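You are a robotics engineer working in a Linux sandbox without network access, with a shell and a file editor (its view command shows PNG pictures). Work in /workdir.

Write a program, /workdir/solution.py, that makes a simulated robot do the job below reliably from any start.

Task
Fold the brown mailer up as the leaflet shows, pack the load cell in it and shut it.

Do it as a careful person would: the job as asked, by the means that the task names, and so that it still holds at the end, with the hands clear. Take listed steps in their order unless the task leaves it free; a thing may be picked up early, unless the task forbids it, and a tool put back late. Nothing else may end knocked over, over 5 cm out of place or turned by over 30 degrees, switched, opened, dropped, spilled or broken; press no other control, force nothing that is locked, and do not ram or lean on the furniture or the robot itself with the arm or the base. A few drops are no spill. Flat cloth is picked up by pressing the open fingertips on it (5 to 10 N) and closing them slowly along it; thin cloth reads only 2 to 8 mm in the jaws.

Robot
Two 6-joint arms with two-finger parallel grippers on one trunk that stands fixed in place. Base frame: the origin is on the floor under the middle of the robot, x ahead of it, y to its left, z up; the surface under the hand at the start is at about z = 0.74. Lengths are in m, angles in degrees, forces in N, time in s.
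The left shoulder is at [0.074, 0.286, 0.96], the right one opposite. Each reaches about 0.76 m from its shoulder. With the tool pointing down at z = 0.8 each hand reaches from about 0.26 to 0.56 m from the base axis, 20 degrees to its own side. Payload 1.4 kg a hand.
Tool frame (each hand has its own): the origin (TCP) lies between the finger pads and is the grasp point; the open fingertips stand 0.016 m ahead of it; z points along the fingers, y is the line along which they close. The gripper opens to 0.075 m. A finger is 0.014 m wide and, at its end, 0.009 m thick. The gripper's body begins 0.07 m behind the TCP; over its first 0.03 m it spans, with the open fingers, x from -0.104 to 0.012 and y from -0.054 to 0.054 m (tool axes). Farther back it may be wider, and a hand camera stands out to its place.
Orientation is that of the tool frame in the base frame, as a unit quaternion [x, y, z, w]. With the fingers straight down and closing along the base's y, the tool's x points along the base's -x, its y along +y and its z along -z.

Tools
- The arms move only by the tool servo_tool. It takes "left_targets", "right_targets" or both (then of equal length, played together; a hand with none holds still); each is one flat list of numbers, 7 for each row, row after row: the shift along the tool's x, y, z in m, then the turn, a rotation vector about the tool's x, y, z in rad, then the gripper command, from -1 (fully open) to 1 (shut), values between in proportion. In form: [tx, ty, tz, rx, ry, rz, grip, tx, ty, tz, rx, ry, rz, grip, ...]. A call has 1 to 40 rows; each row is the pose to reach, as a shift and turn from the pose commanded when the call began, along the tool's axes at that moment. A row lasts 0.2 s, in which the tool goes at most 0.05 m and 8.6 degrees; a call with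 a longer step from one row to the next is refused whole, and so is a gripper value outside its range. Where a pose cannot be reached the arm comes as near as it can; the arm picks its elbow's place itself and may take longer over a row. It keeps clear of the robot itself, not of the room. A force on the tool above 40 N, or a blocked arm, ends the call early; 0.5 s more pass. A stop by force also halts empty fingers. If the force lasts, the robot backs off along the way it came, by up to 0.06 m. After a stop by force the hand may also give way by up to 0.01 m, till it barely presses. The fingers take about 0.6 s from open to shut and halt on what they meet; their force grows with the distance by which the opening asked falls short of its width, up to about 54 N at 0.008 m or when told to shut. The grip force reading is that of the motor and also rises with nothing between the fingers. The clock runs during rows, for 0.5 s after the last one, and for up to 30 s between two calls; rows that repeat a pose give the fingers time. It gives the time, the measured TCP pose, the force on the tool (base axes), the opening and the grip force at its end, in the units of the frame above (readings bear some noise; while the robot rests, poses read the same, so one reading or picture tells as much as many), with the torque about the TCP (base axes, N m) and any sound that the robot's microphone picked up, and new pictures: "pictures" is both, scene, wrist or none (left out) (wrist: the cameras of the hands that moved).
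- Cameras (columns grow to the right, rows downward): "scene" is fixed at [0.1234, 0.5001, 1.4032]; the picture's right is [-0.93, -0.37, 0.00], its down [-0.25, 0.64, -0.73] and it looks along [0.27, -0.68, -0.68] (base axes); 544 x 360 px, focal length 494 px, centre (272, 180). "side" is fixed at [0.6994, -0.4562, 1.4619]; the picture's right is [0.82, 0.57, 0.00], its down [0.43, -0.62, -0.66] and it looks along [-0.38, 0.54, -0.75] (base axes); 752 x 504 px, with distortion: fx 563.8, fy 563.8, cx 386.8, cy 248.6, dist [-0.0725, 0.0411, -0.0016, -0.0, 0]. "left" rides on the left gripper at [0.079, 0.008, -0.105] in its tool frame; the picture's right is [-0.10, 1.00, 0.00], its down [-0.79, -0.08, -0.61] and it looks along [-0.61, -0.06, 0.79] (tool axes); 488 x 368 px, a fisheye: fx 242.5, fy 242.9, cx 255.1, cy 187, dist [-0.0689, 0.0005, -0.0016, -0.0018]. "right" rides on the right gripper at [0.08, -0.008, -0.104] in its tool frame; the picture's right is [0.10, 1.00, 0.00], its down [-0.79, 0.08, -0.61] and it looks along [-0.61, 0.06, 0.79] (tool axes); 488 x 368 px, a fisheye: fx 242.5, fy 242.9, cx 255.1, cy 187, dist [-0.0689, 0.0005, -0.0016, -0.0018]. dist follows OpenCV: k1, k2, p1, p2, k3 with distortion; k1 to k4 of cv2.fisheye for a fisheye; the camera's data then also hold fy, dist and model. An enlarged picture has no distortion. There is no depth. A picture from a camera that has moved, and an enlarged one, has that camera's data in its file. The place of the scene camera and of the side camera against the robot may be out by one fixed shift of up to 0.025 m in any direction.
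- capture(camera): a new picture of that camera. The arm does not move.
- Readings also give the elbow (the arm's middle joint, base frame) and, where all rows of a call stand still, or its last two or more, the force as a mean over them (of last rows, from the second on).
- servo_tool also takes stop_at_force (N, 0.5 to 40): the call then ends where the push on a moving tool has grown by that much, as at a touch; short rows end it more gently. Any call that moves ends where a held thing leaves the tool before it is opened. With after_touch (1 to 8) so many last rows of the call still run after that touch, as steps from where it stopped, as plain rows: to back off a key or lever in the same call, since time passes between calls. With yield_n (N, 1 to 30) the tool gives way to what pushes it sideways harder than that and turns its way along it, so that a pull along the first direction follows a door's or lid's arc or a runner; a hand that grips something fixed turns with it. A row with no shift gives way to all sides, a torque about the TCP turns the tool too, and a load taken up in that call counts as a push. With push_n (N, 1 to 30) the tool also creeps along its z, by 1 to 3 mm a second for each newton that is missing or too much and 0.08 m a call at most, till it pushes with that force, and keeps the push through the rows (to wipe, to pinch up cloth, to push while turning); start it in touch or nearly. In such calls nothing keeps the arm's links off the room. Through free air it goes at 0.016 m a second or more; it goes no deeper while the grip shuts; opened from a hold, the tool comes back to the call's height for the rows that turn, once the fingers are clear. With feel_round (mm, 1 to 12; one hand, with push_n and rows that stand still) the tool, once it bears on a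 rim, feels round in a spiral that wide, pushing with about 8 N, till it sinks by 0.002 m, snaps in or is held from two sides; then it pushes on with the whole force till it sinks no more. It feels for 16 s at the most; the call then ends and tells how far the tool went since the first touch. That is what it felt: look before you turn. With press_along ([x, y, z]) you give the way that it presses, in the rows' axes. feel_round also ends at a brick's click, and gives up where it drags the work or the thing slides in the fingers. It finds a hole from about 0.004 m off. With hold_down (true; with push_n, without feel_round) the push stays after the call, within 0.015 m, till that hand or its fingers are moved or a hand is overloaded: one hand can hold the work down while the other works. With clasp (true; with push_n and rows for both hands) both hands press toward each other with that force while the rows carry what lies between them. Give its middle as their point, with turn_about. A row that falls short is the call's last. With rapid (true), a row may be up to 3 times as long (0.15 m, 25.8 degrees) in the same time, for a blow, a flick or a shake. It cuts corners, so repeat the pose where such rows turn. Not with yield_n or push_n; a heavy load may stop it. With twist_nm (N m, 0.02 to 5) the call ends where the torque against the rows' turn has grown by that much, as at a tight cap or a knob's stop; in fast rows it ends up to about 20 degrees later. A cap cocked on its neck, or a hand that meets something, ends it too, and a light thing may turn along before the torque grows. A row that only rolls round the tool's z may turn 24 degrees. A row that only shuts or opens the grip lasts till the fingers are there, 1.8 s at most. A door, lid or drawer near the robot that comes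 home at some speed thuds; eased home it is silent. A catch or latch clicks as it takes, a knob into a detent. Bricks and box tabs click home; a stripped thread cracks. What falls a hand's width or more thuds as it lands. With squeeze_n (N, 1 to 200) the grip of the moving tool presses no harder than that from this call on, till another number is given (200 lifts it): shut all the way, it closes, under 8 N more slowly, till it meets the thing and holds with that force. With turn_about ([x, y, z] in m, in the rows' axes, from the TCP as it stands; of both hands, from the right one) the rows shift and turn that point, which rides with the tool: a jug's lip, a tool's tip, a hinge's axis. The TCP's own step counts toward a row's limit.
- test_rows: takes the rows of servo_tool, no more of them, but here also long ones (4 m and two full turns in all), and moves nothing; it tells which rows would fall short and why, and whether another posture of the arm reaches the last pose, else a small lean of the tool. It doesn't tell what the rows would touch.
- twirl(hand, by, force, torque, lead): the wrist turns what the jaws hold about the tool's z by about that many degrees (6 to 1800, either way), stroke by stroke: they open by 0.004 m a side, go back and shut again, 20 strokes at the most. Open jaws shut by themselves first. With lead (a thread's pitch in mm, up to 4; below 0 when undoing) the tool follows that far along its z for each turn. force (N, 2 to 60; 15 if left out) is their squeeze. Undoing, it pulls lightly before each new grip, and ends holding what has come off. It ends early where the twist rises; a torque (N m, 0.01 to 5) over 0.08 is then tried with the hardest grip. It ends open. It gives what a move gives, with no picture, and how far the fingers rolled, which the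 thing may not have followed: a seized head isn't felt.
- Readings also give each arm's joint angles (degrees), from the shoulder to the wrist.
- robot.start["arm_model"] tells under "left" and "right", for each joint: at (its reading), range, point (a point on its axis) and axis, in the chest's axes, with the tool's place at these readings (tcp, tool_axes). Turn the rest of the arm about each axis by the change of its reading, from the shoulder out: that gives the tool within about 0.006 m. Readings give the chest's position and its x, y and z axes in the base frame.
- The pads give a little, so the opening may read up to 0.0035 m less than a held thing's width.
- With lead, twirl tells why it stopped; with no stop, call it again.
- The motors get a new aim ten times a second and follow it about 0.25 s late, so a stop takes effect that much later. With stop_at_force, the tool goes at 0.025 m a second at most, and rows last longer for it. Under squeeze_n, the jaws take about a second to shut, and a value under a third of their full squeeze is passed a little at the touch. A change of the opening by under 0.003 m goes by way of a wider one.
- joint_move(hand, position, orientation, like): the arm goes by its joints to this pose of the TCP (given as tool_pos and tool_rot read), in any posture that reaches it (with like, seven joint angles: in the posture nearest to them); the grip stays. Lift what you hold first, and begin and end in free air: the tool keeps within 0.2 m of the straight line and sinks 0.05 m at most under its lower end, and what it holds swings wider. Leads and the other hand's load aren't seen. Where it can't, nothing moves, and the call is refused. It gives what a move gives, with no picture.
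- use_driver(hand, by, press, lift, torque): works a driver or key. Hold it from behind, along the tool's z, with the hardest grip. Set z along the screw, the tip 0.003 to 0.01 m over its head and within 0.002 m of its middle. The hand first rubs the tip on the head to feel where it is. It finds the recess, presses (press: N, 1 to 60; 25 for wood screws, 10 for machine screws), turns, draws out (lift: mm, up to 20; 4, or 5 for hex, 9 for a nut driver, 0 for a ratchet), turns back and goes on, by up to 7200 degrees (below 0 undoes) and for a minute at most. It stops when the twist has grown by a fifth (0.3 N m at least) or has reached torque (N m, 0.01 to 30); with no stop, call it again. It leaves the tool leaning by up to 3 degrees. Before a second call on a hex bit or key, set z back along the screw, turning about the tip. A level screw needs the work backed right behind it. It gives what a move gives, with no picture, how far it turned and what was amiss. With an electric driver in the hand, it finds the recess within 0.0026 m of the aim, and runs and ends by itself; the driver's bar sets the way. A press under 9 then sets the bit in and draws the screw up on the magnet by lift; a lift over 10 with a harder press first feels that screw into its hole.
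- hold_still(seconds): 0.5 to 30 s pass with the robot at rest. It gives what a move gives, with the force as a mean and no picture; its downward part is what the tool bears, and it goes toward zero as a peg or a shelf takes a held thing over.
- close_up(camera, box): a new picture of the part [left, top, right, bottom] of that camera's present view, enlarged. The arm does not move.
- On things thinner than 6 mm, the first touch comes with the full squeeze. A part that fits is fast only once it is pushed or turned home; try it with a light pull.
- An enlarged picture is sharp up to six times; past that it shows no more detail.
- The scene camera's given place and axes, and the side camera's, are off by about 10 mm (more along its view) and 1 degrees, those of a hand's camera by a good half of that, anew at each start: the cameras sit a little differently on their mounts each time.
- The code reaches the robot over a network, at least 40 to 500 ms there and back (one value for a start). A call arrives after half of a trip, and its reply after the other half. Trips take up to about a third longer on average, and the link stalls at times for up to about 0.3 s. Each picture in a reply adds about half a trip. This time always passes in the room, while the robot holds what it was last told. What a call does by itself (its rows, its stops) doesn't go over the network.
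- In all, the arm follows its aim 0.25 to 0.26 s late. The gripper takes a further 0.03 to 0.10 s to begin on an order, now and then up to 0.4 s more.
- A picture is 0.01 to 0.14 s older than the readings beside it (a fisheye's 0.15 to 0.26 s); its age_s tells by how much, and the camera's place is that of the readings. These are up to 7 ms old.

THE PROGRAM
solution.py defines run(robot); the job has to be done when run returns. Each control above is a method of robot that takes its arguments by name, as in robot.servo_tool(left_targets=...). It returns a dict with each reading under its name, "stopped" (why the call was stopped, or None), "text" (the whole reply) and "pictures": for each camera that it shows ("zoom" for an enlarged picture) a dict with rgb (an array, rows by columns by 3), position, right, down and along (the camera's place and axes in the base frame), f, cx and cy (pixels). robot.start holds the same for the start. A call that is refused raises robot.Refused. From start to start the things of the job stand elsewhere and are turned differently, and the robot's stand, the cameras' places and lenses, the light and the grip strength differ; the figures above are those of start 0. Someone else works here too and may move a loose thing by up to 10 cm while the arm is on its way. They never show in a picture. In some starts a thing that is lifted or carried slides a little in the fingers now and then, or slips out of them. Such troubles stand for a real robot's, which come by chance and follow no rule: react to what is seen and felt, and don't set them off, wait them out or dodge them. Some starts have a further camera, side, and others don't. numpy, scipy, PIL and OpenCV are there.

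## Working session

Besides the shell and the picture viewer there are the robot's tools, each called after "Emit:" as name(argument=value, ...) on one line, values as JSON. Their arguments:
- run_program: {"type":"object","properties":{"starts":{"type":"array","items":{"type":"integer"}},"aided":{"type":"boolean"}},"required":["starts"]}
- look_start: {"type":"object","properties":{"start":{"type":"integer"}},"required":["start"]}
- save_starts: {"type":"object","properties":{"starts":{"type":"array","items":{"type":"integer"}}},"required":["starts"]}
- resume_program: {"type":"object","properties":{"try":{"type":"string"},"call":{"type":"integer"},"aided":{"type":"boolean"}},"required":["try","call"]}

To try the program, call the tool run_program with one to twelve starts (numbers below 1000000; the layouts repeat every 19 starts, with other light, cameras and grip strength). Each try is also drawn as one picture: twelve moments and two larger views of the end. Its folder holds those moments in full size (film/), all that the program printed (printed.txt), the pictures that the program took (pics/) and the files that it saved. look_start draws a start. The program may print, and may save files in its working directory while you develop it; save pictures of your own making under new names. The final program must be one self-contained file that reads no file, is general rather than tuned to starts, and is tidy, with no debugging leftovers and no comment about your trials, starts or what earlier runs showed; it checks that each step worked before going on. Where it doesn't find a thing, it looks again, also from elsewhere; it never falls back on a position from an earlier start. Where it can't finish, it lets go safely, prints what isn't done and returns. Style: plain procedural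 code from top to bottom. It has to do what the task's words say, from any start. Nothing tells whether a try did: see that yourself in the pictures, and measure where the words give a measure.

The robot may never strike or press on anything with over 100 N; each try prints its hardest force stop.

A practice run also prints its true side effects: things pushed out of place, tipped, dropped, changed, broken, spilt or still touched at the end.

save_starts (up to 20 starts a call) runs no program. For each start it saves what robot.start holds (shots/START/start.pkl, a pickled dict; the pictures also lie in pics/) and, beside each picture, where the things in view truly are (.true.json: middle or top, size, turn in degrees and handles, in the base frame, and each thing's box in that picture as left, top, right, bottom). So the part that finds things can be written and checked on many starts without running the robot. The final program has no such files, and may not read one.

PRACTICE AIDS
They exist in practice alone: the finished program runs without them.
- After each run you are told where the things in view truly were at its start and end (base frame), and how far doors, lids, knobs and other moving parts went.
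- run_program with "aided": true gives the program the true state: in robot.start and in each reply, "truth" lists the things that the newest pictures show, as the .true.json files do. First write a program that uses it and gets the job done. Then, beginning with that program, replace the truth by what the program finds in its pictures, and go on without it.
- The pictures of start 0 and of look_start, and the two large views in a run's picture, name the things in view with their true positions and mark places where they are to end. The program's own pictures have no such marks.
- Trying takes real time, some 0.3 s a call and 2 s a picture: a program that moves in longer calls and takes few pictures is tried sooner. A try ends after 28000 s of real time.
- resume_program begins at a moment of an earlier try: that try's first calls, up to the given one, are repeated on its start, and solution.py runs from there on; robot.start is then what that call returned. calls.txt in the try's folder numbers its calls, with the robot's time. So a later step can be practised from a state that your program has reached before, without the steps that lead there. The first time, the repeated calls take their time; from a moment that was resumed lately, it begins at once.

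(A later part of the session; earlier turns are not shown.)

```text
truly, at the start (base frame, m): brown mailer middle [0.433, 0.135, 0.741], turned -142.0 degrees; load cell middle [0.408, -0.113, 0.758], turned 3.0 degrees; brown mailer inside top [0.435, 0.132, 0.743], turned -142.0 degrees; brown mailer front wall middle [0.391, 0.188, 0.741], turned to 0.0 degrees (shut 90.0, open 0.0); brown mailer right front ear middle [0.322, 0.132, 0.741], turned to -0.0 degrees (shut 90.0, open 0.0); brown mailer right inner wall middle [0.313, 0.04, 0.741], turned to -0.0 degrees (shut 90.0, open 0.0); brown mailer right back ear middle [0.405, 0.028, 0.741], turned to 0.0 degrees (shut 90.0, open 0.0); brown mailer right lid wing middle [0.455, -0.021, 0.741], turned to 0.0 degrees (shut 90.0, open 0.0); brown mailer right wall top middle [0.334, 0.057, 0.741], turned to -0.0 degrees (shut 90.0, open 0.0); brown mailer left front ear middle [0.461, 0.242, 0.741], turned to -0.0 degrees (shut 90.0, open 0.0); brown mailer right outer wall middle [0.356, 0.074, 0.741], turned to -0.0 degrees (shut 90.0, open 0.0); cracked rubber middle [0.465, -0.237, 0.748], turned -90.0 degrees; red cable nut middle [0.435, -0.377, 0.897], turned -90.0 degrees; cable bushing middle [0.435, -0.377, 0.881], turned -90.0 degrees; blue head plate middle [0.435, -0.377, 0.869], turned -90.0 degrees; rubber middle [0.435, -0.377, 0.855], turned -90.0 degrees
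truly, at the end (base frame, m): brown mailer middle [0.419, 0.116, 0.741], turned -95.0 degrees; load cell middle [0.43, 0.122, 0.761], turned -35.0 degrees; brown mailer inside top [0.423, 0.116, 0.743], turned -95.0 degrees; red cable nut middle [0.435, -0.377, 0.897], turned -90.0 degrees; cable bushing middle [0.435, -0.377, 0.881], turned -90.0 degrees; blue head plate middle [0.435, -0.377, 0.869], turned -90.0 degrees; rubber middle [0.435, -0.377, 0.855], turned -90.0 degrees; neck disc middle [0.435, -0.377, 0.842], turned -90.0 degrees; rubber middle [0.435, -0.377, 0.83], turned -90.0 degrees; neck disc middle [0.435, -0.377, 0.817], turned -90.0 degrees; rubber middle [0.435, -0.377, 0.805], turned -90.0 degrees; neck disc middle [0.435, -0.377, 0.792], turned -90.0 degrees; rubber middle [0.435, -0.377, 0.78], turned -90.0 degrees; brown mailer left wall top middle [0.425, 0.186, 0.791], turned to 79.7 degrees (shut 90.0, open 0.0); brown mailer left front ear middle [0.399, 0.188, 0.765], turned to 89.3 degrees (shut 90.0, open 0.0); cracked rubber middle [0.465, -0.237, 0.748], turned -90.0 degrees
truly, parts that move: brown mailer front wall turns from 90 (shut) to 0 (open) degrees: 0 at the start, 0 to 117 on the way, 88.9 at the end; brown mailer right front ear turns from 90 (shut) to 0 (open) degrees: -0 at the start, -0 to 137.9 on the way, 89.3 at the end; brown mailer right inner wall turns from 90 (shut) to 0 (open) degrees: -0 at the start, -0 to 108.7 on the way, 98.5 at the end; brown mailer right back ear turns from 90 (shut) to 0 (open) degrees: 0 at the start, -1.6 to 156.6 on the way, 89.3 at the end; brown mailer right lid wing turns from 90 (shut) to 0 (open) degrees: 0 at the start, -0.1 to 172 on the way, 103.4 at the end; brown mailer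 right wall top turns from 90 (shut) to 0 (open) degrees: -0 at the start, -0 to 98.3 on the way, 80.5 at the end; brown mailer left front ear turns from 90 (shut) to 0 (open) degrees: -0 at the start, -0 to 137.4 on the way, 89.3 at the end; brown mailer right outer wall turns from 90 (shut) to 0 (open) degrees: -0 at the start, -0 to 90.5 on the way, 89.5 at the end
The mailer is folded, packed and shut.

start 61: the program ran to its end; ended at 1170 s after 534 calls; force stops 0; side effects: none; picture: runs/091_start61/film.png
truly, at the start (base frame, m): brown mailer middle [0.444, 0.128, 0.741], turned 168.0 degrees; load cell middle [0.586, 0.002, 0.758], turned -176.0 degrees; brown mailer inside top [0.443, 0.124, 0.743], turned 168.0 degrees; cable bushing middle [0.485, -0.377, 0.881], turned -90.0 degrees; blue head plate middle [0.485, -0.377, 0.869], turned -90.0 degrees; rubber middle [0.485, -0.377, 0.855], turned -90.0 degrees; neck disc middle [0.485, -0.377, 0.842], turned -90.0 degrees; rubber middle [0.485, -0.377, 0.83], turned -90.0 degrees; neck disc middle [0.485, -0.377, 0.817], turned -90.0 degrees; rubber middle [0.485, -0.377, 0.805], turned -90.0 degrees; neck disc middle [0.485, -0.377, 0.792], turned -90.0 degrees; brown mailer right front ear middle [0.371, 0.212, 0.741], turned to -0.0 degrees (shut 90.0, open 0.0); rubber middle [0.485, -0.377, 0.78], turned -90.0 degrees; brown mailer right wall top middle [0.321, 0.154, 0.741], turned to -0.0 degrees (shut 90.0, open 0.0); brown mailer right outer wall middle [0.348, 0.149, 0.741], turned to -0.0 degrees (shut 90.0, open 0.0); brown mailer right inner wall middle [0.294, 0.16, 0.741], turned to -0.0 degrees (shut 90.0, open 0.0)
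truly, at the end (base frame, m): brown mailer middle [0.412, 0.121, 0.741], turned -100.0 degrees; load cell middle [0.415, 0.124, 0.761], turned 168.0 degrees; brown mailer inside top [0.416, 0.12, 0.743], turned -100.0 degrees; red cable nut middle [0.485, -0.377, 0.897], turned -90.0 degrees; cable bushing middle [0.485, -0.377, 0.881], turned -90.0 degrees; blue head plate middle [0.485, -0.377, 0.869], turned -90.0 degrees; rubber middle [0.485, -0.377, 0.855], turned -90.0 degrees; neck disc middle [0.485, -0.377, 0.842], turned -90.0 degrees; rubber middle [0.485, -0.377, 0.83], turned -90.0 degrees; neck disc middle [0.485, -0.377, 0.817], turned -90.0 degrees; brown mailer left wall top middle [0.425, 0.19, 0.791], turned to 80.2 degrees (shut 90.0, open 0.0); rubber middle [0.485, -0.377, 0.805], turned -90.0 degrees; brown mailer left front ear middle [0.4, 0.194, 0.764], turned to 89.3 degrees (shut 90.0, open 0.0); neck disc middle [0.485, -0.377, 0.792], turned -90.0 degrees; brown mailer left outer wall middle [0.425, 0.193, 0.766], turned to 89.4 degrees (shut 90.0, open 0.0); brown mailer left inner wall middle [0.424, 0.186, 0.768], turned to 98.8 degrees (shut 90.0, open 0.0)
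truly, parts that move: brown mailer right front ear turns from 90 (shut) to 0 (open) degrees: -0 at the start, -0 to 137.4 on the way, 89.3 at the end; brown mailer right wall top turns from 90 (shut) to 0 (open) degrees: -0 at the start, -0 to 91 on the way, 78.6 at the end; brown mailer right outer wall turns from 90 (shut) to 0 (open) degrees: -0 at the start, -0 to 90.5 on the way, 89.5 at the end; brown mailer right inner wall turns from 90 (shut) to 0 (open) degrees: -0 at the start, -0 to 110.2 on the way, 100.4 at the end; brown mailer front wall turns from 90 (shut) to 0 (open) degrees: 0 at the start, 0 to 114.3 on the way, 91.6 at the end; brown mailer left front ear turns from 90 (shut) to 0 (open) degrees: -0 at the start, -0 to 150.2 on the way, 89.3 at the end; brown mailer right back ear turns from 90 (shut) to 0 (open) degrees: 0 at the start, -1.3 to 155.7 on the way, 89.2 at the end; brown mailer back wall turns from 90 (shut) to 0 (open) degrees: -0 at the start, -0 to 135.3 on the way, 74.5 at the end
The mailer is folded, packed and shut.

start 62: the program ran to its end; ended at 805 s after 400 calls; force stops 0; side effects: none; picture: runs/091_start62/film.png
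truly, at the start (base frame, m): brown mailer middle [0.508, 0.215, 0.741], turned -124.0 degrees; load cell middle [0.585, -0.058, 0.758], turned -114.0 degrees; brown mailer inside top [0.511, 0.213, 0.743], turned -124.0 degrees; brown mailer right front ear middle [0.403, 0.178, 0.741], turned to -0.0 degrees (shut 90.0, open 0.0); brown mailer front wall middle [0.451, 0.252, 0.741], turned to 0.0 degrees (shut 90.0, open 0.0); red cable nut middle [0.535, -0.277, 0.897], turned -90.0 degrees; brown mailer right outer wall middle [0.454, 0.133, 0.741], turned to -0.0 degrees (shut 90.0, open 0.0); brown mailer right wall top middle [0.438, 0.11, 0.741], turned to -0.0 degrees (shut 90.0, open 0.0); cable bushing middle [0.535, -0.277, 0.881], turned -90.0 degrees; blue head plate middle [0.535, -0.277, 0.869], turned -90.0 degrees; brown mailer right inner wall middle [0.423, 0.087, 0.741], turned to -0.0 degrees (shut 90.0, open 0.0); rubber middle [0.535, -0.277, 0.855], turned -90.0 degrees; neck disc middle [0.535, -0.277, 0.842], turned -90.0 degrees; rubber middle [0.535, -0.277, 0.83], turned -90.0 degrees; brown mailer left front ear middle [0.501, 0.325, 0.741], turned to -0.0 degrees (shut 90.0, open 0.0); neck disc middle [0.535, -0.277, 0.817], turned -90.0 degrees
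truly, at the end (base frame, m): brown mailer middle [0.415, 0.201, 0.741], turned -93.0 degrees; load cell middle [0.417, 0.204, 0.761], turned -104.0 degrees; brown mailer inside top [0.419, 0.201, 0.743], turned -93.0 degrees; brown mailer left wall top middle [0.419, 0.271, 0.791], turned to 78.3 degrees (shut 90.0, open 0.0); brown mailer left front ear middle [0.393, 0.272, 0.765], turned to 89.3 degrees (shut 90.0, open 0.0); red cable nut middle [0.535, -0.277, 0.897], turned -90.0 degrees; cable bushing middle [0.535, -0.277, 0.881], turned -90.0 degrees; brown mailer left outer wall middle [0.419, 0.274, 0.766], turned to 89.5 degrees (shut 90.0, open 0.0); brown mailer left inner wall middle [0.419, 0.267, 0.768], turned to 100.6 degrees (shut 90.0, open 0.0); brown mailer left lid wing middle [0.419, 0.26, 0.771], turned to 97.8 degrees (shut 90.0, open 0.0); blue head plate middle [0.535, -0.277, 0.869], turned -90.0 degrees; brown mailer front wall middle [0.371, 0.203, 0.766], turned to 88.9 degrees (shut 90.0, open 0.0); rubber middle [0.535, -0.277, 0.855], turned -90.0 degrees; brown mailer lid middle [0.416, 0.201, 0.788], turned to 91.6 degrees (shut 90.0, open 0.0); brown mailer tuck flap middle [0.374, 0.203, 0.765], turned to 87.8 degrees (shut 90.0, open 0.0); brown mailer left back ear middle [0.444, 0.27, 0.764], turned to 89.4 degrees (shut 90.0, open 0.0)
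truly, parts that move: brown mailer right front ear turns from 90 (shut) to 0 (open) degrees: -0 at the start, -0 to 137.7 on the way, 89.3 at the end; brown mailer front wall turns from 90 (shut) to 0 (open) degrees: 0 at the start, 0 to 106.2 on the way, 88.9 at the end; brown mailer right outer wall turns from 90 (shut) to 0 (open) degrees: -0 at the start, -0 to 90.6 on the way, 89.5 at the end; brown mailer right wall top turns from 90 (shut) to 0 (open) degrees: -0 at the start, -0 to 98 on the way, 81.8 at the end; brown mailer right inner wall turns from 90 (shut) to 0 (open) degrees: -0 at the start, -0 to 99.8 on the way, 97.3 at the end; brown mailer left front ear turns from 90 (shut) to 0 (open) degrees: -0 at the start, -0 to 143 on the way, 89.3 at the end; brown mailer left outer wall turns from 90 (shut) to 0 (open) degrees: -0 at the start, -0 to 90.6 on the way, 89.5 at the end; brown mailer left wall top turns from 90 (shut) to 0 (open) degrees: -0 at the start, -0 to 95.5 on the way, 78.3 at the end
The mailer is folded, packed and shut.

start 63: the program ran to its end; ended at 932 s after 427 calls; force stops 0; side effects: none; picture: runs/091_start63/film.png
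truly, at the start (base frame, m): brown mailer middle [0.283, 0.232, 0.741], turned -118.0 degrees; load cell middle [0.393, -0.057, 0.758], turned 55.0 degrees; brown mailer inside top [0.286, 0.23, 0.743], turned -118.0 degrees; brown mailer right inner wall middle [0.211, 0.097, 0.741], turned to -0.0 degrees (shut 90.0, open 0.0); brown mailer right back ear middle [0.3, 0.123, 0.741], turned to 0.0 degrees (shut 90.0, open 0.0); brown mailer right wall top middle [0.224, 0.121, 0.741], turned to -0.0 degrees (shut 90.0, open 0.0); brown mailer right lid wing middle [0.365, 0.099, 0.741], turned to 0.0 degrees (shut 90.0, open 0.0); brown mailer right outer wall middle [0.237, 0.146, 0.741], turned to -0.0 degrees (shut 90.0, open 0.0); brown mailer right front ear middle [0.182, 0.185, 0.741], turned to -0.0 degrees (shut 90.0, open 0.0); brown mailer back wall middle [0.343, 0.2, 0.741], turned to -0.0 degrees (shut 90.0, open 0.0); brown mailer lid middle [0.402, 0.169, 0.741], turned to -0.0 degrees (shut 90.0, open 0.0); brown mailer front wall middle [0.223, 0.264, 0.741], turned to 0.0 degrees (shut 90.0, open 0.0); brown mailer left front ear middle [0.265, 0.342, 0.741], turned to -0.0 degrees (shut 90.0, open 0.0); brown mailer left outer wall middle [0.329, 0.319, 0.741], turned to -0.0 degrees (shut 90.0, open 0.0); brown mailer tuck flap middle [0.458, 0.139, 0.741], turned to -0.0 degrees (shut 90.0, open 0.0); brown mailer left wall top middle [0.342, 0.343, 0.741], turned to -0.0 degrees (shut 90.0, open 0.0)
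truly, at the end (base frame, m): brown mailer middle [0.42, 0.161, 0.741], turned -96.0 degrees; load cell middle [0.424, 0.167, 0.761], turned 34.0 degrees; brown mailer inside top [0.424, 0.16, 0.743], turned -96.0 degrees; red cable nut middle [0.385, -0.327, 0.897], turned -90.0 degrees; cable bushing middle [0.385, -0.327, 0.881], turned -90.0 degrees; blue head plate middle [0.385, -0.327, 0.869], turned -90.0 degrees; rubber middle [0.385, -0.327, 0.855], turned -90.0 degrees; neck disc middle [0.385, -0.327, 0.842], turned -90.0 degrees; rubber middle [0.385, -0.327, 0.83], turned -90.0 degrees; neck disc middle [0.385, -0.327, 0.817], turned -90.0 degrees; rubber middle [0.385, -0.327, 0.805], turned -90.0 degrees; neck disc middle [0.385, -0.327, 0.792], turned -90.0 degrees; rubber middle [0.385, -0.327, 0.78], turned -90.0 degrees; brown mailer left wall top middle [0.428, 0.231, 0.791], turned to 79.4 degrees (shut 90.0, open 0.0); brown mailer left front ear middle [0.402, 0.233, 0.765], turned to 89.3 degrees (shut 90.0, open 0.0); brown mailer left outer wall middle [0.429, 0.234, 0.766], turned to 89.5 degrees (shut 90.0, open 0.0)
truly, parts that move: brown mailer right inner wall turns from 90 (shut) to 0 (open) degrees: -0 at the start, -0 to 111.3 on the way, 99 at the end; brown mailer right back ear turns from 90 (shut) to 0 (open) degrees: 0 at the start, -2.3 to 154.7 on the way, 89.3 at the end; brown mailer right wall top turns from 90 (shut) to 0 (open) degrees: -0 at the start, -0 to 96 on the way, 80 at the end; brown mailer right lid wing turns from 90 (shut) to 0 (open) degrees: 0 at the start, 0 to 172 on the way, 103.2 at the end; brown mailer right outer wall turns from 90 (shut) to 0 (open) degrees: -0 at the start, -0 to 90.5 on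 the way, 89.5 at the end; brown mailer right front ear turns from 90 (shut) to 0 (open) degrees: -0 at the start, -0.4 to 137.1 on the way, 89.3 at the end; brown mailer back wall turns from 90 (shut) to 0 (open) degrees: -0 at the start, -0.2 to 136.3 on the way, 91.5 at the end; brown mailer lid turns from 90 (shut) to 0 (open) degrees: -0 at the start, -5.9 to 92.2 on the way, 91.7 at the end
The mailer is folded, packed and shut.

start 64: the program ran to its end; ended at 1368 s after 641 calls; force stops 0; side effects: none; picture: runs/091_start64/film.png
truly, at the start (base frame, m): brown mailer middle [0.331, 0.088, 0.741], turned -96.0 degrees; load cell middle [0.33, -0.127, 0.758], turned 154.0 degrees; brown mailer inside top [0.335, 0.087, 0.743], turned -96.0 degrees; brown mailer left wall top middle [0.344, 0.213, 0.741], turned to -0.0 degrees (shut 90.0, open 0.0); brown mailer left outer wall middle [0.341, 0.185, 0.741], turned to -0.0 degrees (shut 90.0, open 0.0); brown mailer left inner wall middle [0.347, 0.24, 0.741], turned to -0.0 degrees (shut 90.0, open 0.0); brown mailer left front ear middle [0.274, 0.183, 0.741], turned to -0.0 degrees (shut 90.0, open 0.0); brown mailer left back ear middle [0.407, 0.169, 0.741], turned to 0.0 degrees (shut 90.0, open 0.0); brown mailer front wall middle [0.263, 0.095, 0.741], turned to 0.0 degrees (shut 90.0, open 0.0); brown mailer back wall middle [0.399, 0.08, 0.741], turned to -0.0 degrees (shut 90.0, open 0.0); brown mailer left lid wing middle [0.474, 0.152, 0.741], turned to 0.0 degrees (shut 90.0, open 0.0); brown mailer lid middle [0.466, 0.073, 0.741], turned to -0.0 degrees (shut 90.0, open 0.0); brown mailer right inner wall middle [0.315, -0.064, 0.741], turned to -0.0 degrees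 (shut 90.0, open 0.0); brown mailer right wall top middle [0.318, -0.038, 0.741], turned to -0.0 degrees (shut 90.0, open 0.0); brown mailer right front ear middle [0.255, 0.007, 0.741], turned to -0.0 degrees (shut 90.0, open 0.0); brown mailer right outer wall middle [0.321, -0.01, 0.741], turned to -0.0 degrees (shut 90.0, open 0.0)
truly, at the end (base frame, m): brown mailer middle [0.483, 0.034, 0.741], turned -130.0 degrees; load cell middle [0.484, 0.042, 0.761], turned 139.0 degrees; brown mailer inside top [0.486, 0.032, 0.743], turned -130.0 degrees; red cable nut middle [0.385, -0.327, 0.897], turned -90.0 degrees; cable bushing middle [0.385, -0.327, 0.881], turned -90.0 degrees; blue head plate middle [0.385, -0.327, 0.869], turned -90.0 degrees; rubber middle [0.385, -0.327, 0.855], turned -90.0 degrees; neck disc middle [0.385, -0.327, 0.842], turned -90.0 degrees; rubber middle [0.385, -0.327, 0.83], turned -90.0 degrees; neck disc middle [0.385, -0.327, 0.817], turned -90.0 degrees; neck disc middle [0.385, -0.327, 0.792], turned -90.0 degrees; rubber middle [0.385, -0.327, 0.78], turned -90.0 degrees; scrap tray middle [0.425, -0.472, 0.752], turned -90.0 degrees; cracked rubber middle [0.415, -0.187, 0.748], turned -90.0 degrees; brown mailer tuck flap middle [0.449, 0.064, 0.848], turned to -5.6 degrees (shut 90.0, open 0.0); brown mailer front wall middle [0.446, 0.066, 0.765], turned to 77.8 degrees (shut 90.0, open 0.0)
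truly, parts that move: brown mailer left wall top turns from 90 (shut) to 0 (open) degrees: -0 at the start, -0 to 95.7 on the way, 80 at the end; brown mailer left outer wall turns from 90 (shut) to 0 (open) degrees: -0 at the start, -0 to 90.6 on the way, 89.5 at the end; brown mailer left inner wall turns from 90 (shut) to 0 (open) degrees: -0 at the start, -0 to 109.8 on the way, 99 at the end; brown mailer left front ear turns from 90 (shut) to 0 (open) degrees: -0 at the start, -0 to 137.5 on the way, 89.5 at the end; brown mailer left back ear turns from 90 (shut) to 0 (open) degrees: 0 at the start, -1.3 to 154.3 on the way, 89.3 at the end; brown mailer front wall turns from 90 (shut) to 0 (open) degrees: 0 at the start, 0 to 91.6 on the way, 77.8 at the end; brown mailer back wall turns from 90 (shut) to 0 (open) degrees: -0 at the start, -0 to 135.3 on the way, 91.4 at the end; brown mailer left lid wing turns from 90 (shut) to 0 (open) degrees: 0 at the start, -0.5 to 172 on the way, 99.3 at the end
Trying to shut the lid: stopped in row 3 (right hand): the arm was blocked; the commanded pose is now the measured one.
Trying to shut the lid: stopped in row 3 (right hand): the arm was blocked; the commanded pose is now the measured one.
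Trying to shut the lid: stopped in row 3 (right hand): the arm was blocked; the commanded pose is now the measured one.
Trying to shut the lid: the tuck flap did not bend.
Trying to shut the lid: the right wing did not fold.
Trying to shut the lid: the lid does not stay shut.
Not done: shut the lid; square the front wall.

start 65: the program ran to its end; ended at 973 s after 427 calls; force stops 0; side effects: none; picture: runs/091_start65/film.png
truly, at the start (base frame, m): brown mailer middle [0.351, 0.118, 0.741], turned -61.0 degrees; load cell middle [0.596, 0.008, 0.758], turned 162.0 degrees; brown mailer inside top [0.355, 0.12, 0.743], turned -61.0 degrees; red cable nut middle [0.485, -0.377, 0.897], turned -90.0 degrees; cable bushing middle [0.485, -0.377, 0.881], turned -90.0 degrees; blue head plate middle [0.485, -0.377, 0.869], turned -90.0 degrees; rubber middle [0.485, -0.377, 0.855], turned -90.0 degrees; neck disc middle [0.485, -0.377, 0.842], turned -90.0 degrees; rubber middle [0.485, -0.377, 0.83], turned -90.0 degrees; neck disc middle [0.485, -0.377, 0.817], turned -90.0 degrees; rubber middle [0.485, -0.377, 0.805], turned -90.0 degrees; neck disc middle [0.485, -0.377, 0.792], turned -90.0 degrees; rubber middle [0.485, -0.377, 0.78], turned -90.0 degrees; scrap tray middle [0.525, -0.522, 0.752], turned -90.0 degrees; brown mailer left outer wall middle [0.304, 0.204, 0.741], turned to -0.0 degrees (shut 90.0, open 0.0); brown mailer left front ear middle [0.25, 0.164, 0.741], turned to -0.0 degrees (shut 90.0, open 0.0)
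truly, at the end (base frame, m): brown mailer middle [0.45, 0.121, 0.741], turned -94.0 degrees; load cell middle [0.445, 0.124, 0.761], turned 125.0 degrees; brown mailer inside top [0.454, 0.121, 0.743], turned -94.0 degrees; red cable nut middle [0.485, -0.377, 0.897], turned -90.0 degrees; cable bushing middle [0.485, -0.377, 0.881], turned -90.0 degrees; blue head plate middle [0.485, -0.377, 0.869], turned -90.0 degrees; rubber middle [0.485, -0.377, 0.855], turned -90.0 degrees; neck disc middle [0.485, -0.377, 0.842], turned -90.0 degrees; rubber middle [0.485, -0.377, 0.83], turned -90.0 degrees; neck disc middle [0.485, -0.377, 0.817], turned -90.0 degrees; rubber middle [0.485, -0.377, 0.805], turned -90.0 degrees; neck disc middle [0.485, -0.377, 0.792], turned -90.0 degrees; rubber middle [0.485, -0.377, 0.78], turned -90.0 degrees; brown mailer left wall top middle [0.455, 0.191, 0.791], turned to 79.2 degrees (shut 90.0, open 0.0); brown mailer left front ear middle [0.428, 0.193, 0.765], turned to 89.3 degrees (shut 90.0, open 0.0); brown mailer left outer wall middle [0.455, 0.194, 0.766], turned to 89.5 degrees (shut 90.0, open 0.0)
truly, parts that move: brown mailer left outer wall turns from 90 (shut) to 0 (open) degrees: -0 at the start, -0 to 90.5 on the way, 89.5 at the end; brown mailer left front ear turns from 90 (shut) to 0 (open) degrees: -0 at the start, -0 to 137.1 on the way, 89.3 at the end; brown mailer left inner wall turns from 90 (shut) to 0 (open) degrees: -0 at the start, -0 to 111.1 on the way, 99.8 at the end; brown mailer left wall top turns from 90 (shut) to 0 (open) degrees: -0 at the start, -0.1 to 97.5 on the way, 79.2 at the end; brown mailer left back ear turns from 90 (shut) to 0 (open) degrees: 0 at the start, -2.2 to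 160.3 on the way, 89.3 at the end; brown mailer back wall turns from 90 (shut) to 0 (open) degrees: -0 at the start, -0 to 136.2 on the way, 91.5 at the end; brown mailer lid turns from 90 (shut) to 0 (open) degrees: -0 at the start, -3.7 to 93.3 on the way, 91.6 at the end; brown mailer left lid wing turns from 90 (shut) to 0 (open) degrees: 0 at the start, -0.3 to 172 on the way, 99.1 at the end
The mailer is folded, packed and shut.

start 66: the program ran to its end; ended at 1150 s after 517 calls; force stops 1, the hardest at 40 N; side effects: none; picture: runs/091_start66/film.png
truly, at the start (base frame, m): brown mailer middle [0.247, 0.026, 0.741], turned -53.0 degrees; load cell middle [0.415, -0.17, 0.758], turned 161.0 degrees; brown mailer inside top [0.25, 0.028, 0.743], turned -53.0 degrees; brown mailer left lid wing middle [0.309, 0.171, 0.741], turned to 0.0 degrees (shut 90.0, open 0.0); brown mailer left back ear middle [0.248, 0.137, 0.741], turned to 0.0 degrees (shut 90.0, open 0.0); brown mailer lid middle [0.356, 0.107, 0.741], turned to -0.0 degrees (shut 90.0, open 0.0); brown mailer back wall middle [0.302, 0.067, 0.741], turned to -0.0 degrees (shut 90.0, open 0.0); brown mailer right inner wall middle [0.338, -0.097, 0.741], turned to -0.0 degrees (shut 90.0, open 0.0); brown mailer tuck flap middle [0.406, 0.145, 0.741], turned to -0.0 degrees (shut 90.0, open 0.0); brown mailer right wall top middle [0.322, -0.075, 0.741], turned to -0.0 degrees (shut 90.0, open 0.0); brown mailer left outer wall middle [0.188, 0.105, 0.741], turned to -0.0 degrees (shut 90.0, open 0.0); brown mailer right lid wing middle [0.403, 0.044, 0.741], turned to 0.0 degrees (shut 90.0, open 0.0); brown mailer left wall top middle [0.172, 0.127, 0.741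], turned to -0.0 degrees (shut 90.0, open 0.0); brown mailer right outer wall middle [0.306, -0.053, 0.741], turned to -0.0 degrees (shut 90.0, open 0.0); brown mailer right front ear middle [0.246, -0.085, 0.741], turned to -0.0 degrees (shut 90.0, open 0.0); brown mailer right back ear middle [0.353, -0.005, 0.741], turned to 0.0 degrees (shut 90.0, open 0.0)
truly, at the end (base frame, m): brown mailer middle [0.395, 0.035, 0.741], turned -93.0 degrees; load cell middle [0.397, 0.038, 0.761], turned 121.0 degrees; brown mailer inside top [0.399, 0.035, 0.743], turned -93.0 degrees; red cable nut middle [0.385, -0.477, 0.897], turned -90.0 degrees; cable bushing middle [0.385, -0.477, 0.881], turned -90.0 degrees; blue head plate middle [0.385, -0.477, 0.869], turned -90.0 degrees; rubber middle [0.385, -0.477, 0.855], turned -90.0 degrees; neck disc middle [0.385, -0.477, 0.842], turned -90.0 degrees; rubber middle [0.385, -0.477, 0.83], turned -90.0 degrees; neck disc middle [0.385, -0.477, 0.817], turned -90.0 degrees; rubber middle [0.385, -0.477, 0.805], turned -90.0 degrees; neck disc middle [0.385, -0.477, 0.792], turned -90.0 degrees; rubber middle [0.385, -0.477, 0.78], turned -90.0 degrees; cracked rubber middle [0.415, -0.337, 0.748], turned -90.0 degrees; brown mailer left wall top middle [0.399, 0.106, 0.791], turned to 78.4 degrees (shut 90.0, open 0.0); brown mailer left outer wall middle [0.4, 0.109, 0.766], turned to 89.5 degrees (shut 90.0, open 0.0)
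truly, parts that move: brown mailer left lid wing turns from 90 (shut) to 0 (open) degrees: 0 at the start, -0.2 to 172 on the way, 96.2 at the end; brown mailer left back ear turns from 90 (shut) to 0 (open) degrees: 0 at the start, -1.4 to 153 on the way, 89.6 at the end; brown mailer lid turns from 90 (shut) to 0 (open) degrees: -0 at the start, -0.3 to 110.5 on the way, 104.8 at the end; brown mailer back wall turns from 90 (shut) to 0 (open) degrees: -0 at the start, -0.1 to 135.4 on the way, 74.6 at the end; brown mailer right inner wall turns from 90 (shut) to 0 (open) degrees: -0 at the start, -0 to 109.1 on the way, 103.9 at the end; brown mailer tuck flap turns from 90 (shut) to 0 (open) degrees: -0 at the start, -0.9 to 110.6 on the way, 72.6 at the end; brown mailer right wall top turns from 90 (shut) to 0 (open) degrees: -0 at the start, -0 to 88 on the way, 75 at the end; brown mailer left outer wall turns from 90 (shut) to 0 (open) degrees: -0 at the start, -0 to 90.6 on the way, 89.5 at the end
Trying to raise the front wall: stopped in row 1 (left hand): the force on the tool passed its limit at 40 N (the readings are from after the stop); the commanded pose is now the measured one.
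The mailer is folded, packed and shut.

start 67: the program ran to its end; ended at 1116 s after 510 calls; force stops 1, the hardest at 40 N; side effects: none; picture: runs/091_start67/film.png
truly, at the start (base frame, m): brown mailer middle [0.4, 0.043, 0.741], turned -73.0 degrees; load cell middle [0.547, -0.141, 0.758], turned 27.0 degrees; brown mailer inside top [0.404, 0.044, 0.743], turned -73.0 degrees; red cable nut middle [0.435, -0.377, 0.897], turned -90.0 degrees; brown mailer left front ear middle [0.31, 0.108, 0.741], turned to -0.0 degrees (shut 90.0, open 0.0); cable bushing middle [0.435, -0.377, 0.881], turned -90.0 degrees; brown mailer left outer wall middle [0.371, 0.137, 0.741], turned to -0.0 degrees (shut 90.0, open 0.0); brown mailer left wall top middle [0.363, 0.163, 0.741], turned to -0.0 degrees (shut 90.0, open 0.0); blue head plate middle [0.435, -0.377, 0.869], turned -90.0 degrees; brown mailer left inner wall middle [0.355, 0.189, 0.741], turned to -0.0 degrees (shut 90.0, open 0.0); rubber middle [0.435, -0.377, 0.855], turned -90.0 degrees; brown mailer front wall middle [0.335, 0.023, 0.741], turned to 0.0 degrees (shut 90.0, open 0.0); neck disc middle [0.435, -0.377, 0.842], turned -90.0 degrees; rubber middle [0.435, -0.377, 0.83], turned -90.0 degrees; brown mailer left back ear middle [0.438, 0.148, 0.741], turned to 0.0 degrees (shut 90.0, open 0.0); neck disc middle [0.435, -0.377, 0.817], turned -90.0 degrees
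truly, at the end (base frame, m): brown mailer middle [0.421, 0.113, 0.741], turned -93.0 degrees; load cell middle [0.424, 0.121, 0.761], turned 18.0 degrees; brown mailer inside top [0.425, 0.113, 0.743], turned -93.0 degrees; red cable nut middle [0.435, -0.377, 0.897], turned -90.0 degrees; cable bushing middle [0.435, -0.377, 0.881], turned -90.0 degrees; blue head plate middle [0.435, -0.377, 0.869], turned -90.0 degrees; rubber middle [0.435, -0.377, 0.855], turned -90.0 degrees; neck disc middle [0.435, -0.377, 0.842], turned -90.0 degrees; rubber middle [0.435, -0.377, 0.83], turned -90.0 degrees; neck disc middle [0.435, -0.377, 0.817], turned -90.0 degrees; rubber middle [0.435, -0.377, 0.805], turned -90.0 degrees; neck disc middle [0.435, -0.377, 0.792], turned -90.0 degrees; rubber middle [0.435, -0.377, 0.78], turned -90.0 degrees; brown mailer left wall top middle [0.424, 0.183, 0.791], turned to 78.9 degrees (shut 90.0, open 0.0); brown mailer left front ear middle [0.399, 0.184, 0.765], turned to 89.3 degrees (shut 90.0, open 0.0); cracked rubber middle [0.465, -0.237, 0.748], turned -90.0 degrees
truly, parts that move: brown mailer left front ear turns from 90 (shut) to 0 (open) degrees: -0 at the start, -0 to 137.7 on the way, 89.3 at the end; brown mailer left outer wall turns from 90 (shut) to 0 (open) degrees: -0 at the start, -0 to 90.6 on the way, 89.5 at the end; brown mailer left wall top turns from 90 (shut) to 0 (open) degrees: -0 at the start, -0 to 97.4 on the way, 78.9 at the end; brown mailer left inner wall turns from 90 (shut) to 0 (open) degrees: -0 at the start, -0 to 111.4 on the way, 100.1 at the end; brown mailer front wall turns from 90 (shut) to 0 (open) degrees: 0 at the start, 0 to 97.2 on the way, 88.9 at the end; brown mailer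 left back ear turns from 90 (shut) to 0 (open) degrees: 0 at the start, -1.4 to 153.2 on the way, 89.3 at the end; brown mailer left lid wing turns from 90 (shut) to 0 (open) degrees: 0 at the start, 0 to 172 on the way, 97.3 at the end; brown mailer back wall turns from 90 (shut) to 0 (open) degrees: -0 at the start, -0 to 135.4 on the way, 91.5 at the end
Trying to raise the front wall: stopped in row 3 (left hand): the force on the tool passed its limit at 40 N (the readings are from after the stop); the commanded pose is now the measured one.
Trying to shut the lid: the left wing did not fold.
The mailer is folded, packed and shut.

start 71: the program ran to its end; ended at 1665 s after 733 calls; force stops 0; side effects: none; picture: runs/091_start71/film.png
truly, at the start (base frame, m): brown mailer middle [0.245, 0.207, 0.741], turned -67.0 degrees; load cell middle [0.437, -0.001, 0.758], turned -148.0 degrees; brown mailer inside top [0.249, 0.209, 0.743], turned -67.0 degrees; red cable nut middle [0.385, -0.277, 0.897], turned -90.0 degrees; cable bushing middle [0.385, -0.277, 0.881], turned -90.0 degrees; blue head plate middle [0.385, -0.277, 0.869], turned -90.0 degrees; rubber middle [0.385, -0.277, 0.855], turned -90.0 degrees; neck disc middle [0.385, -0.277, 0.842], turned -90.0 degrees; rubber middle [0.385, -0.277, 0.83], turned -90.0 degrees; neck disc middle [0.385, -0.277, 0.817], turned -90.0 degrees; rubber middle [0.385, -0.277, 0.805], turned -90.0 degrees; neck disc middle [0.385, -0.277, 0.792], turned -90.0 degrees; rubber middle [0.385, -0.277, 0.78], turned -90.0 degrees; brown mailer left back ear middle [0.271, 0.315, 0.741], turned to 0.0 degrees (shut 90.0, open 0.0); brown mailer left lid wing middle [0.338, 0.334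, 0.741], turned to 0.0 degrees (shut 90.0, open 0.0); brown mailer back wall middle [0.308, 0.234, 0.741], turned to -0.0 degrees (shut 90.0, open 0.0)
truly, at the end (base frame, m): brown mailer middle [0.425, 0.194, 0.741], turned -89.0 degrees; load cell middle [0.429, 0.198, 0.761], turned -165.0 degrees; brown mailer inside top [0.429, 0.194, 0.743], turned -89.0 degrees; red cable nut middle [0.385, -0.277, 0.897], turned -90.0 degrees; cable bushing middle [0.385, -0.277, 0.881], turned -90.0 degrees; blue head plate middle [0.385, -0.277, 0.869], turned -90.0 degrees; rubber middle [0.385, -0.277, 0.855], turned -90.0 degrees; neck disc middle [0.385, -0.277, 0.842], turned -90.0 degrees; rubber middle [0.385, -0.277, 0.83], turned -90.0 degrees; neck disc middle [0.385, -0.277, 0.817], turned -90.0 degrees; rubber middle [0.385, -0.277, 0.805], turned -90.0 degrees; neck disc middle [0.385, -0.277, 0.792], turned -90.0 degrees; rubber middle [0.385, -0.277, 0.78], turned -90.0 degrees; brown mailer left wall top middle [0.424, 0.264, 0.791], turned to 80.1 degrees (shut 90.0, open 0.0); brown mailer left outer wall middle [0.424, 0.267, 0.766], turned to 89.5 degrees (shut 90.0, open 0.0); brown mailer left inner wall middle [0.424, 0.26, 0.768], turned to 98.9 degrees (shut 90.0, open 0.0)
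truly, parts that move: brown mailer left back ear turns from 90 (shut) to 0 (open) degrees: 0 at the start, -1.7 to 156.2 on the way, 89.3 at the end; brown mailer left lid wing turns from 90 (shut) to 0 (open) degrees: 0 at the start, -0.3 to 172 on the way, 97.2 at the end; brown mailer back wall turns from 90 (shut) to 0 (open) degrees: -0 at the start, -0 to 135.7 on the way, 91.5 at the end; brown mailer left wall top turns from 90 (shut) to 0 (open) degrees: -0 at the start, -0 to 97.3 on the way, 80.1 at the end; brown mailer left outer wall turns from 90 (shut) to 0 (open) degrees: -0 at the start, -0 to 90.5 on the way, 89.5 at the end; brown mailer lid turns from 90 (shut) to 0 (open) degrees: -0 at the start, -2.1 to 91.7 on the way, 91.7 at the end; brown mailer left inner wall turns from 90 (shut) to 0 (open) degrees: -0 at the start, -0 to 107 on the way, 98.9 at the end; brown mailer left front ear turns from 90 (shut) to 0 (open) degrees: -0 at the start, -0 to 151.1 on the way, 89.3 at the end
Trying to raise the back wall: the front wall does not come up.
The mailer is folded, packed and shut.
```

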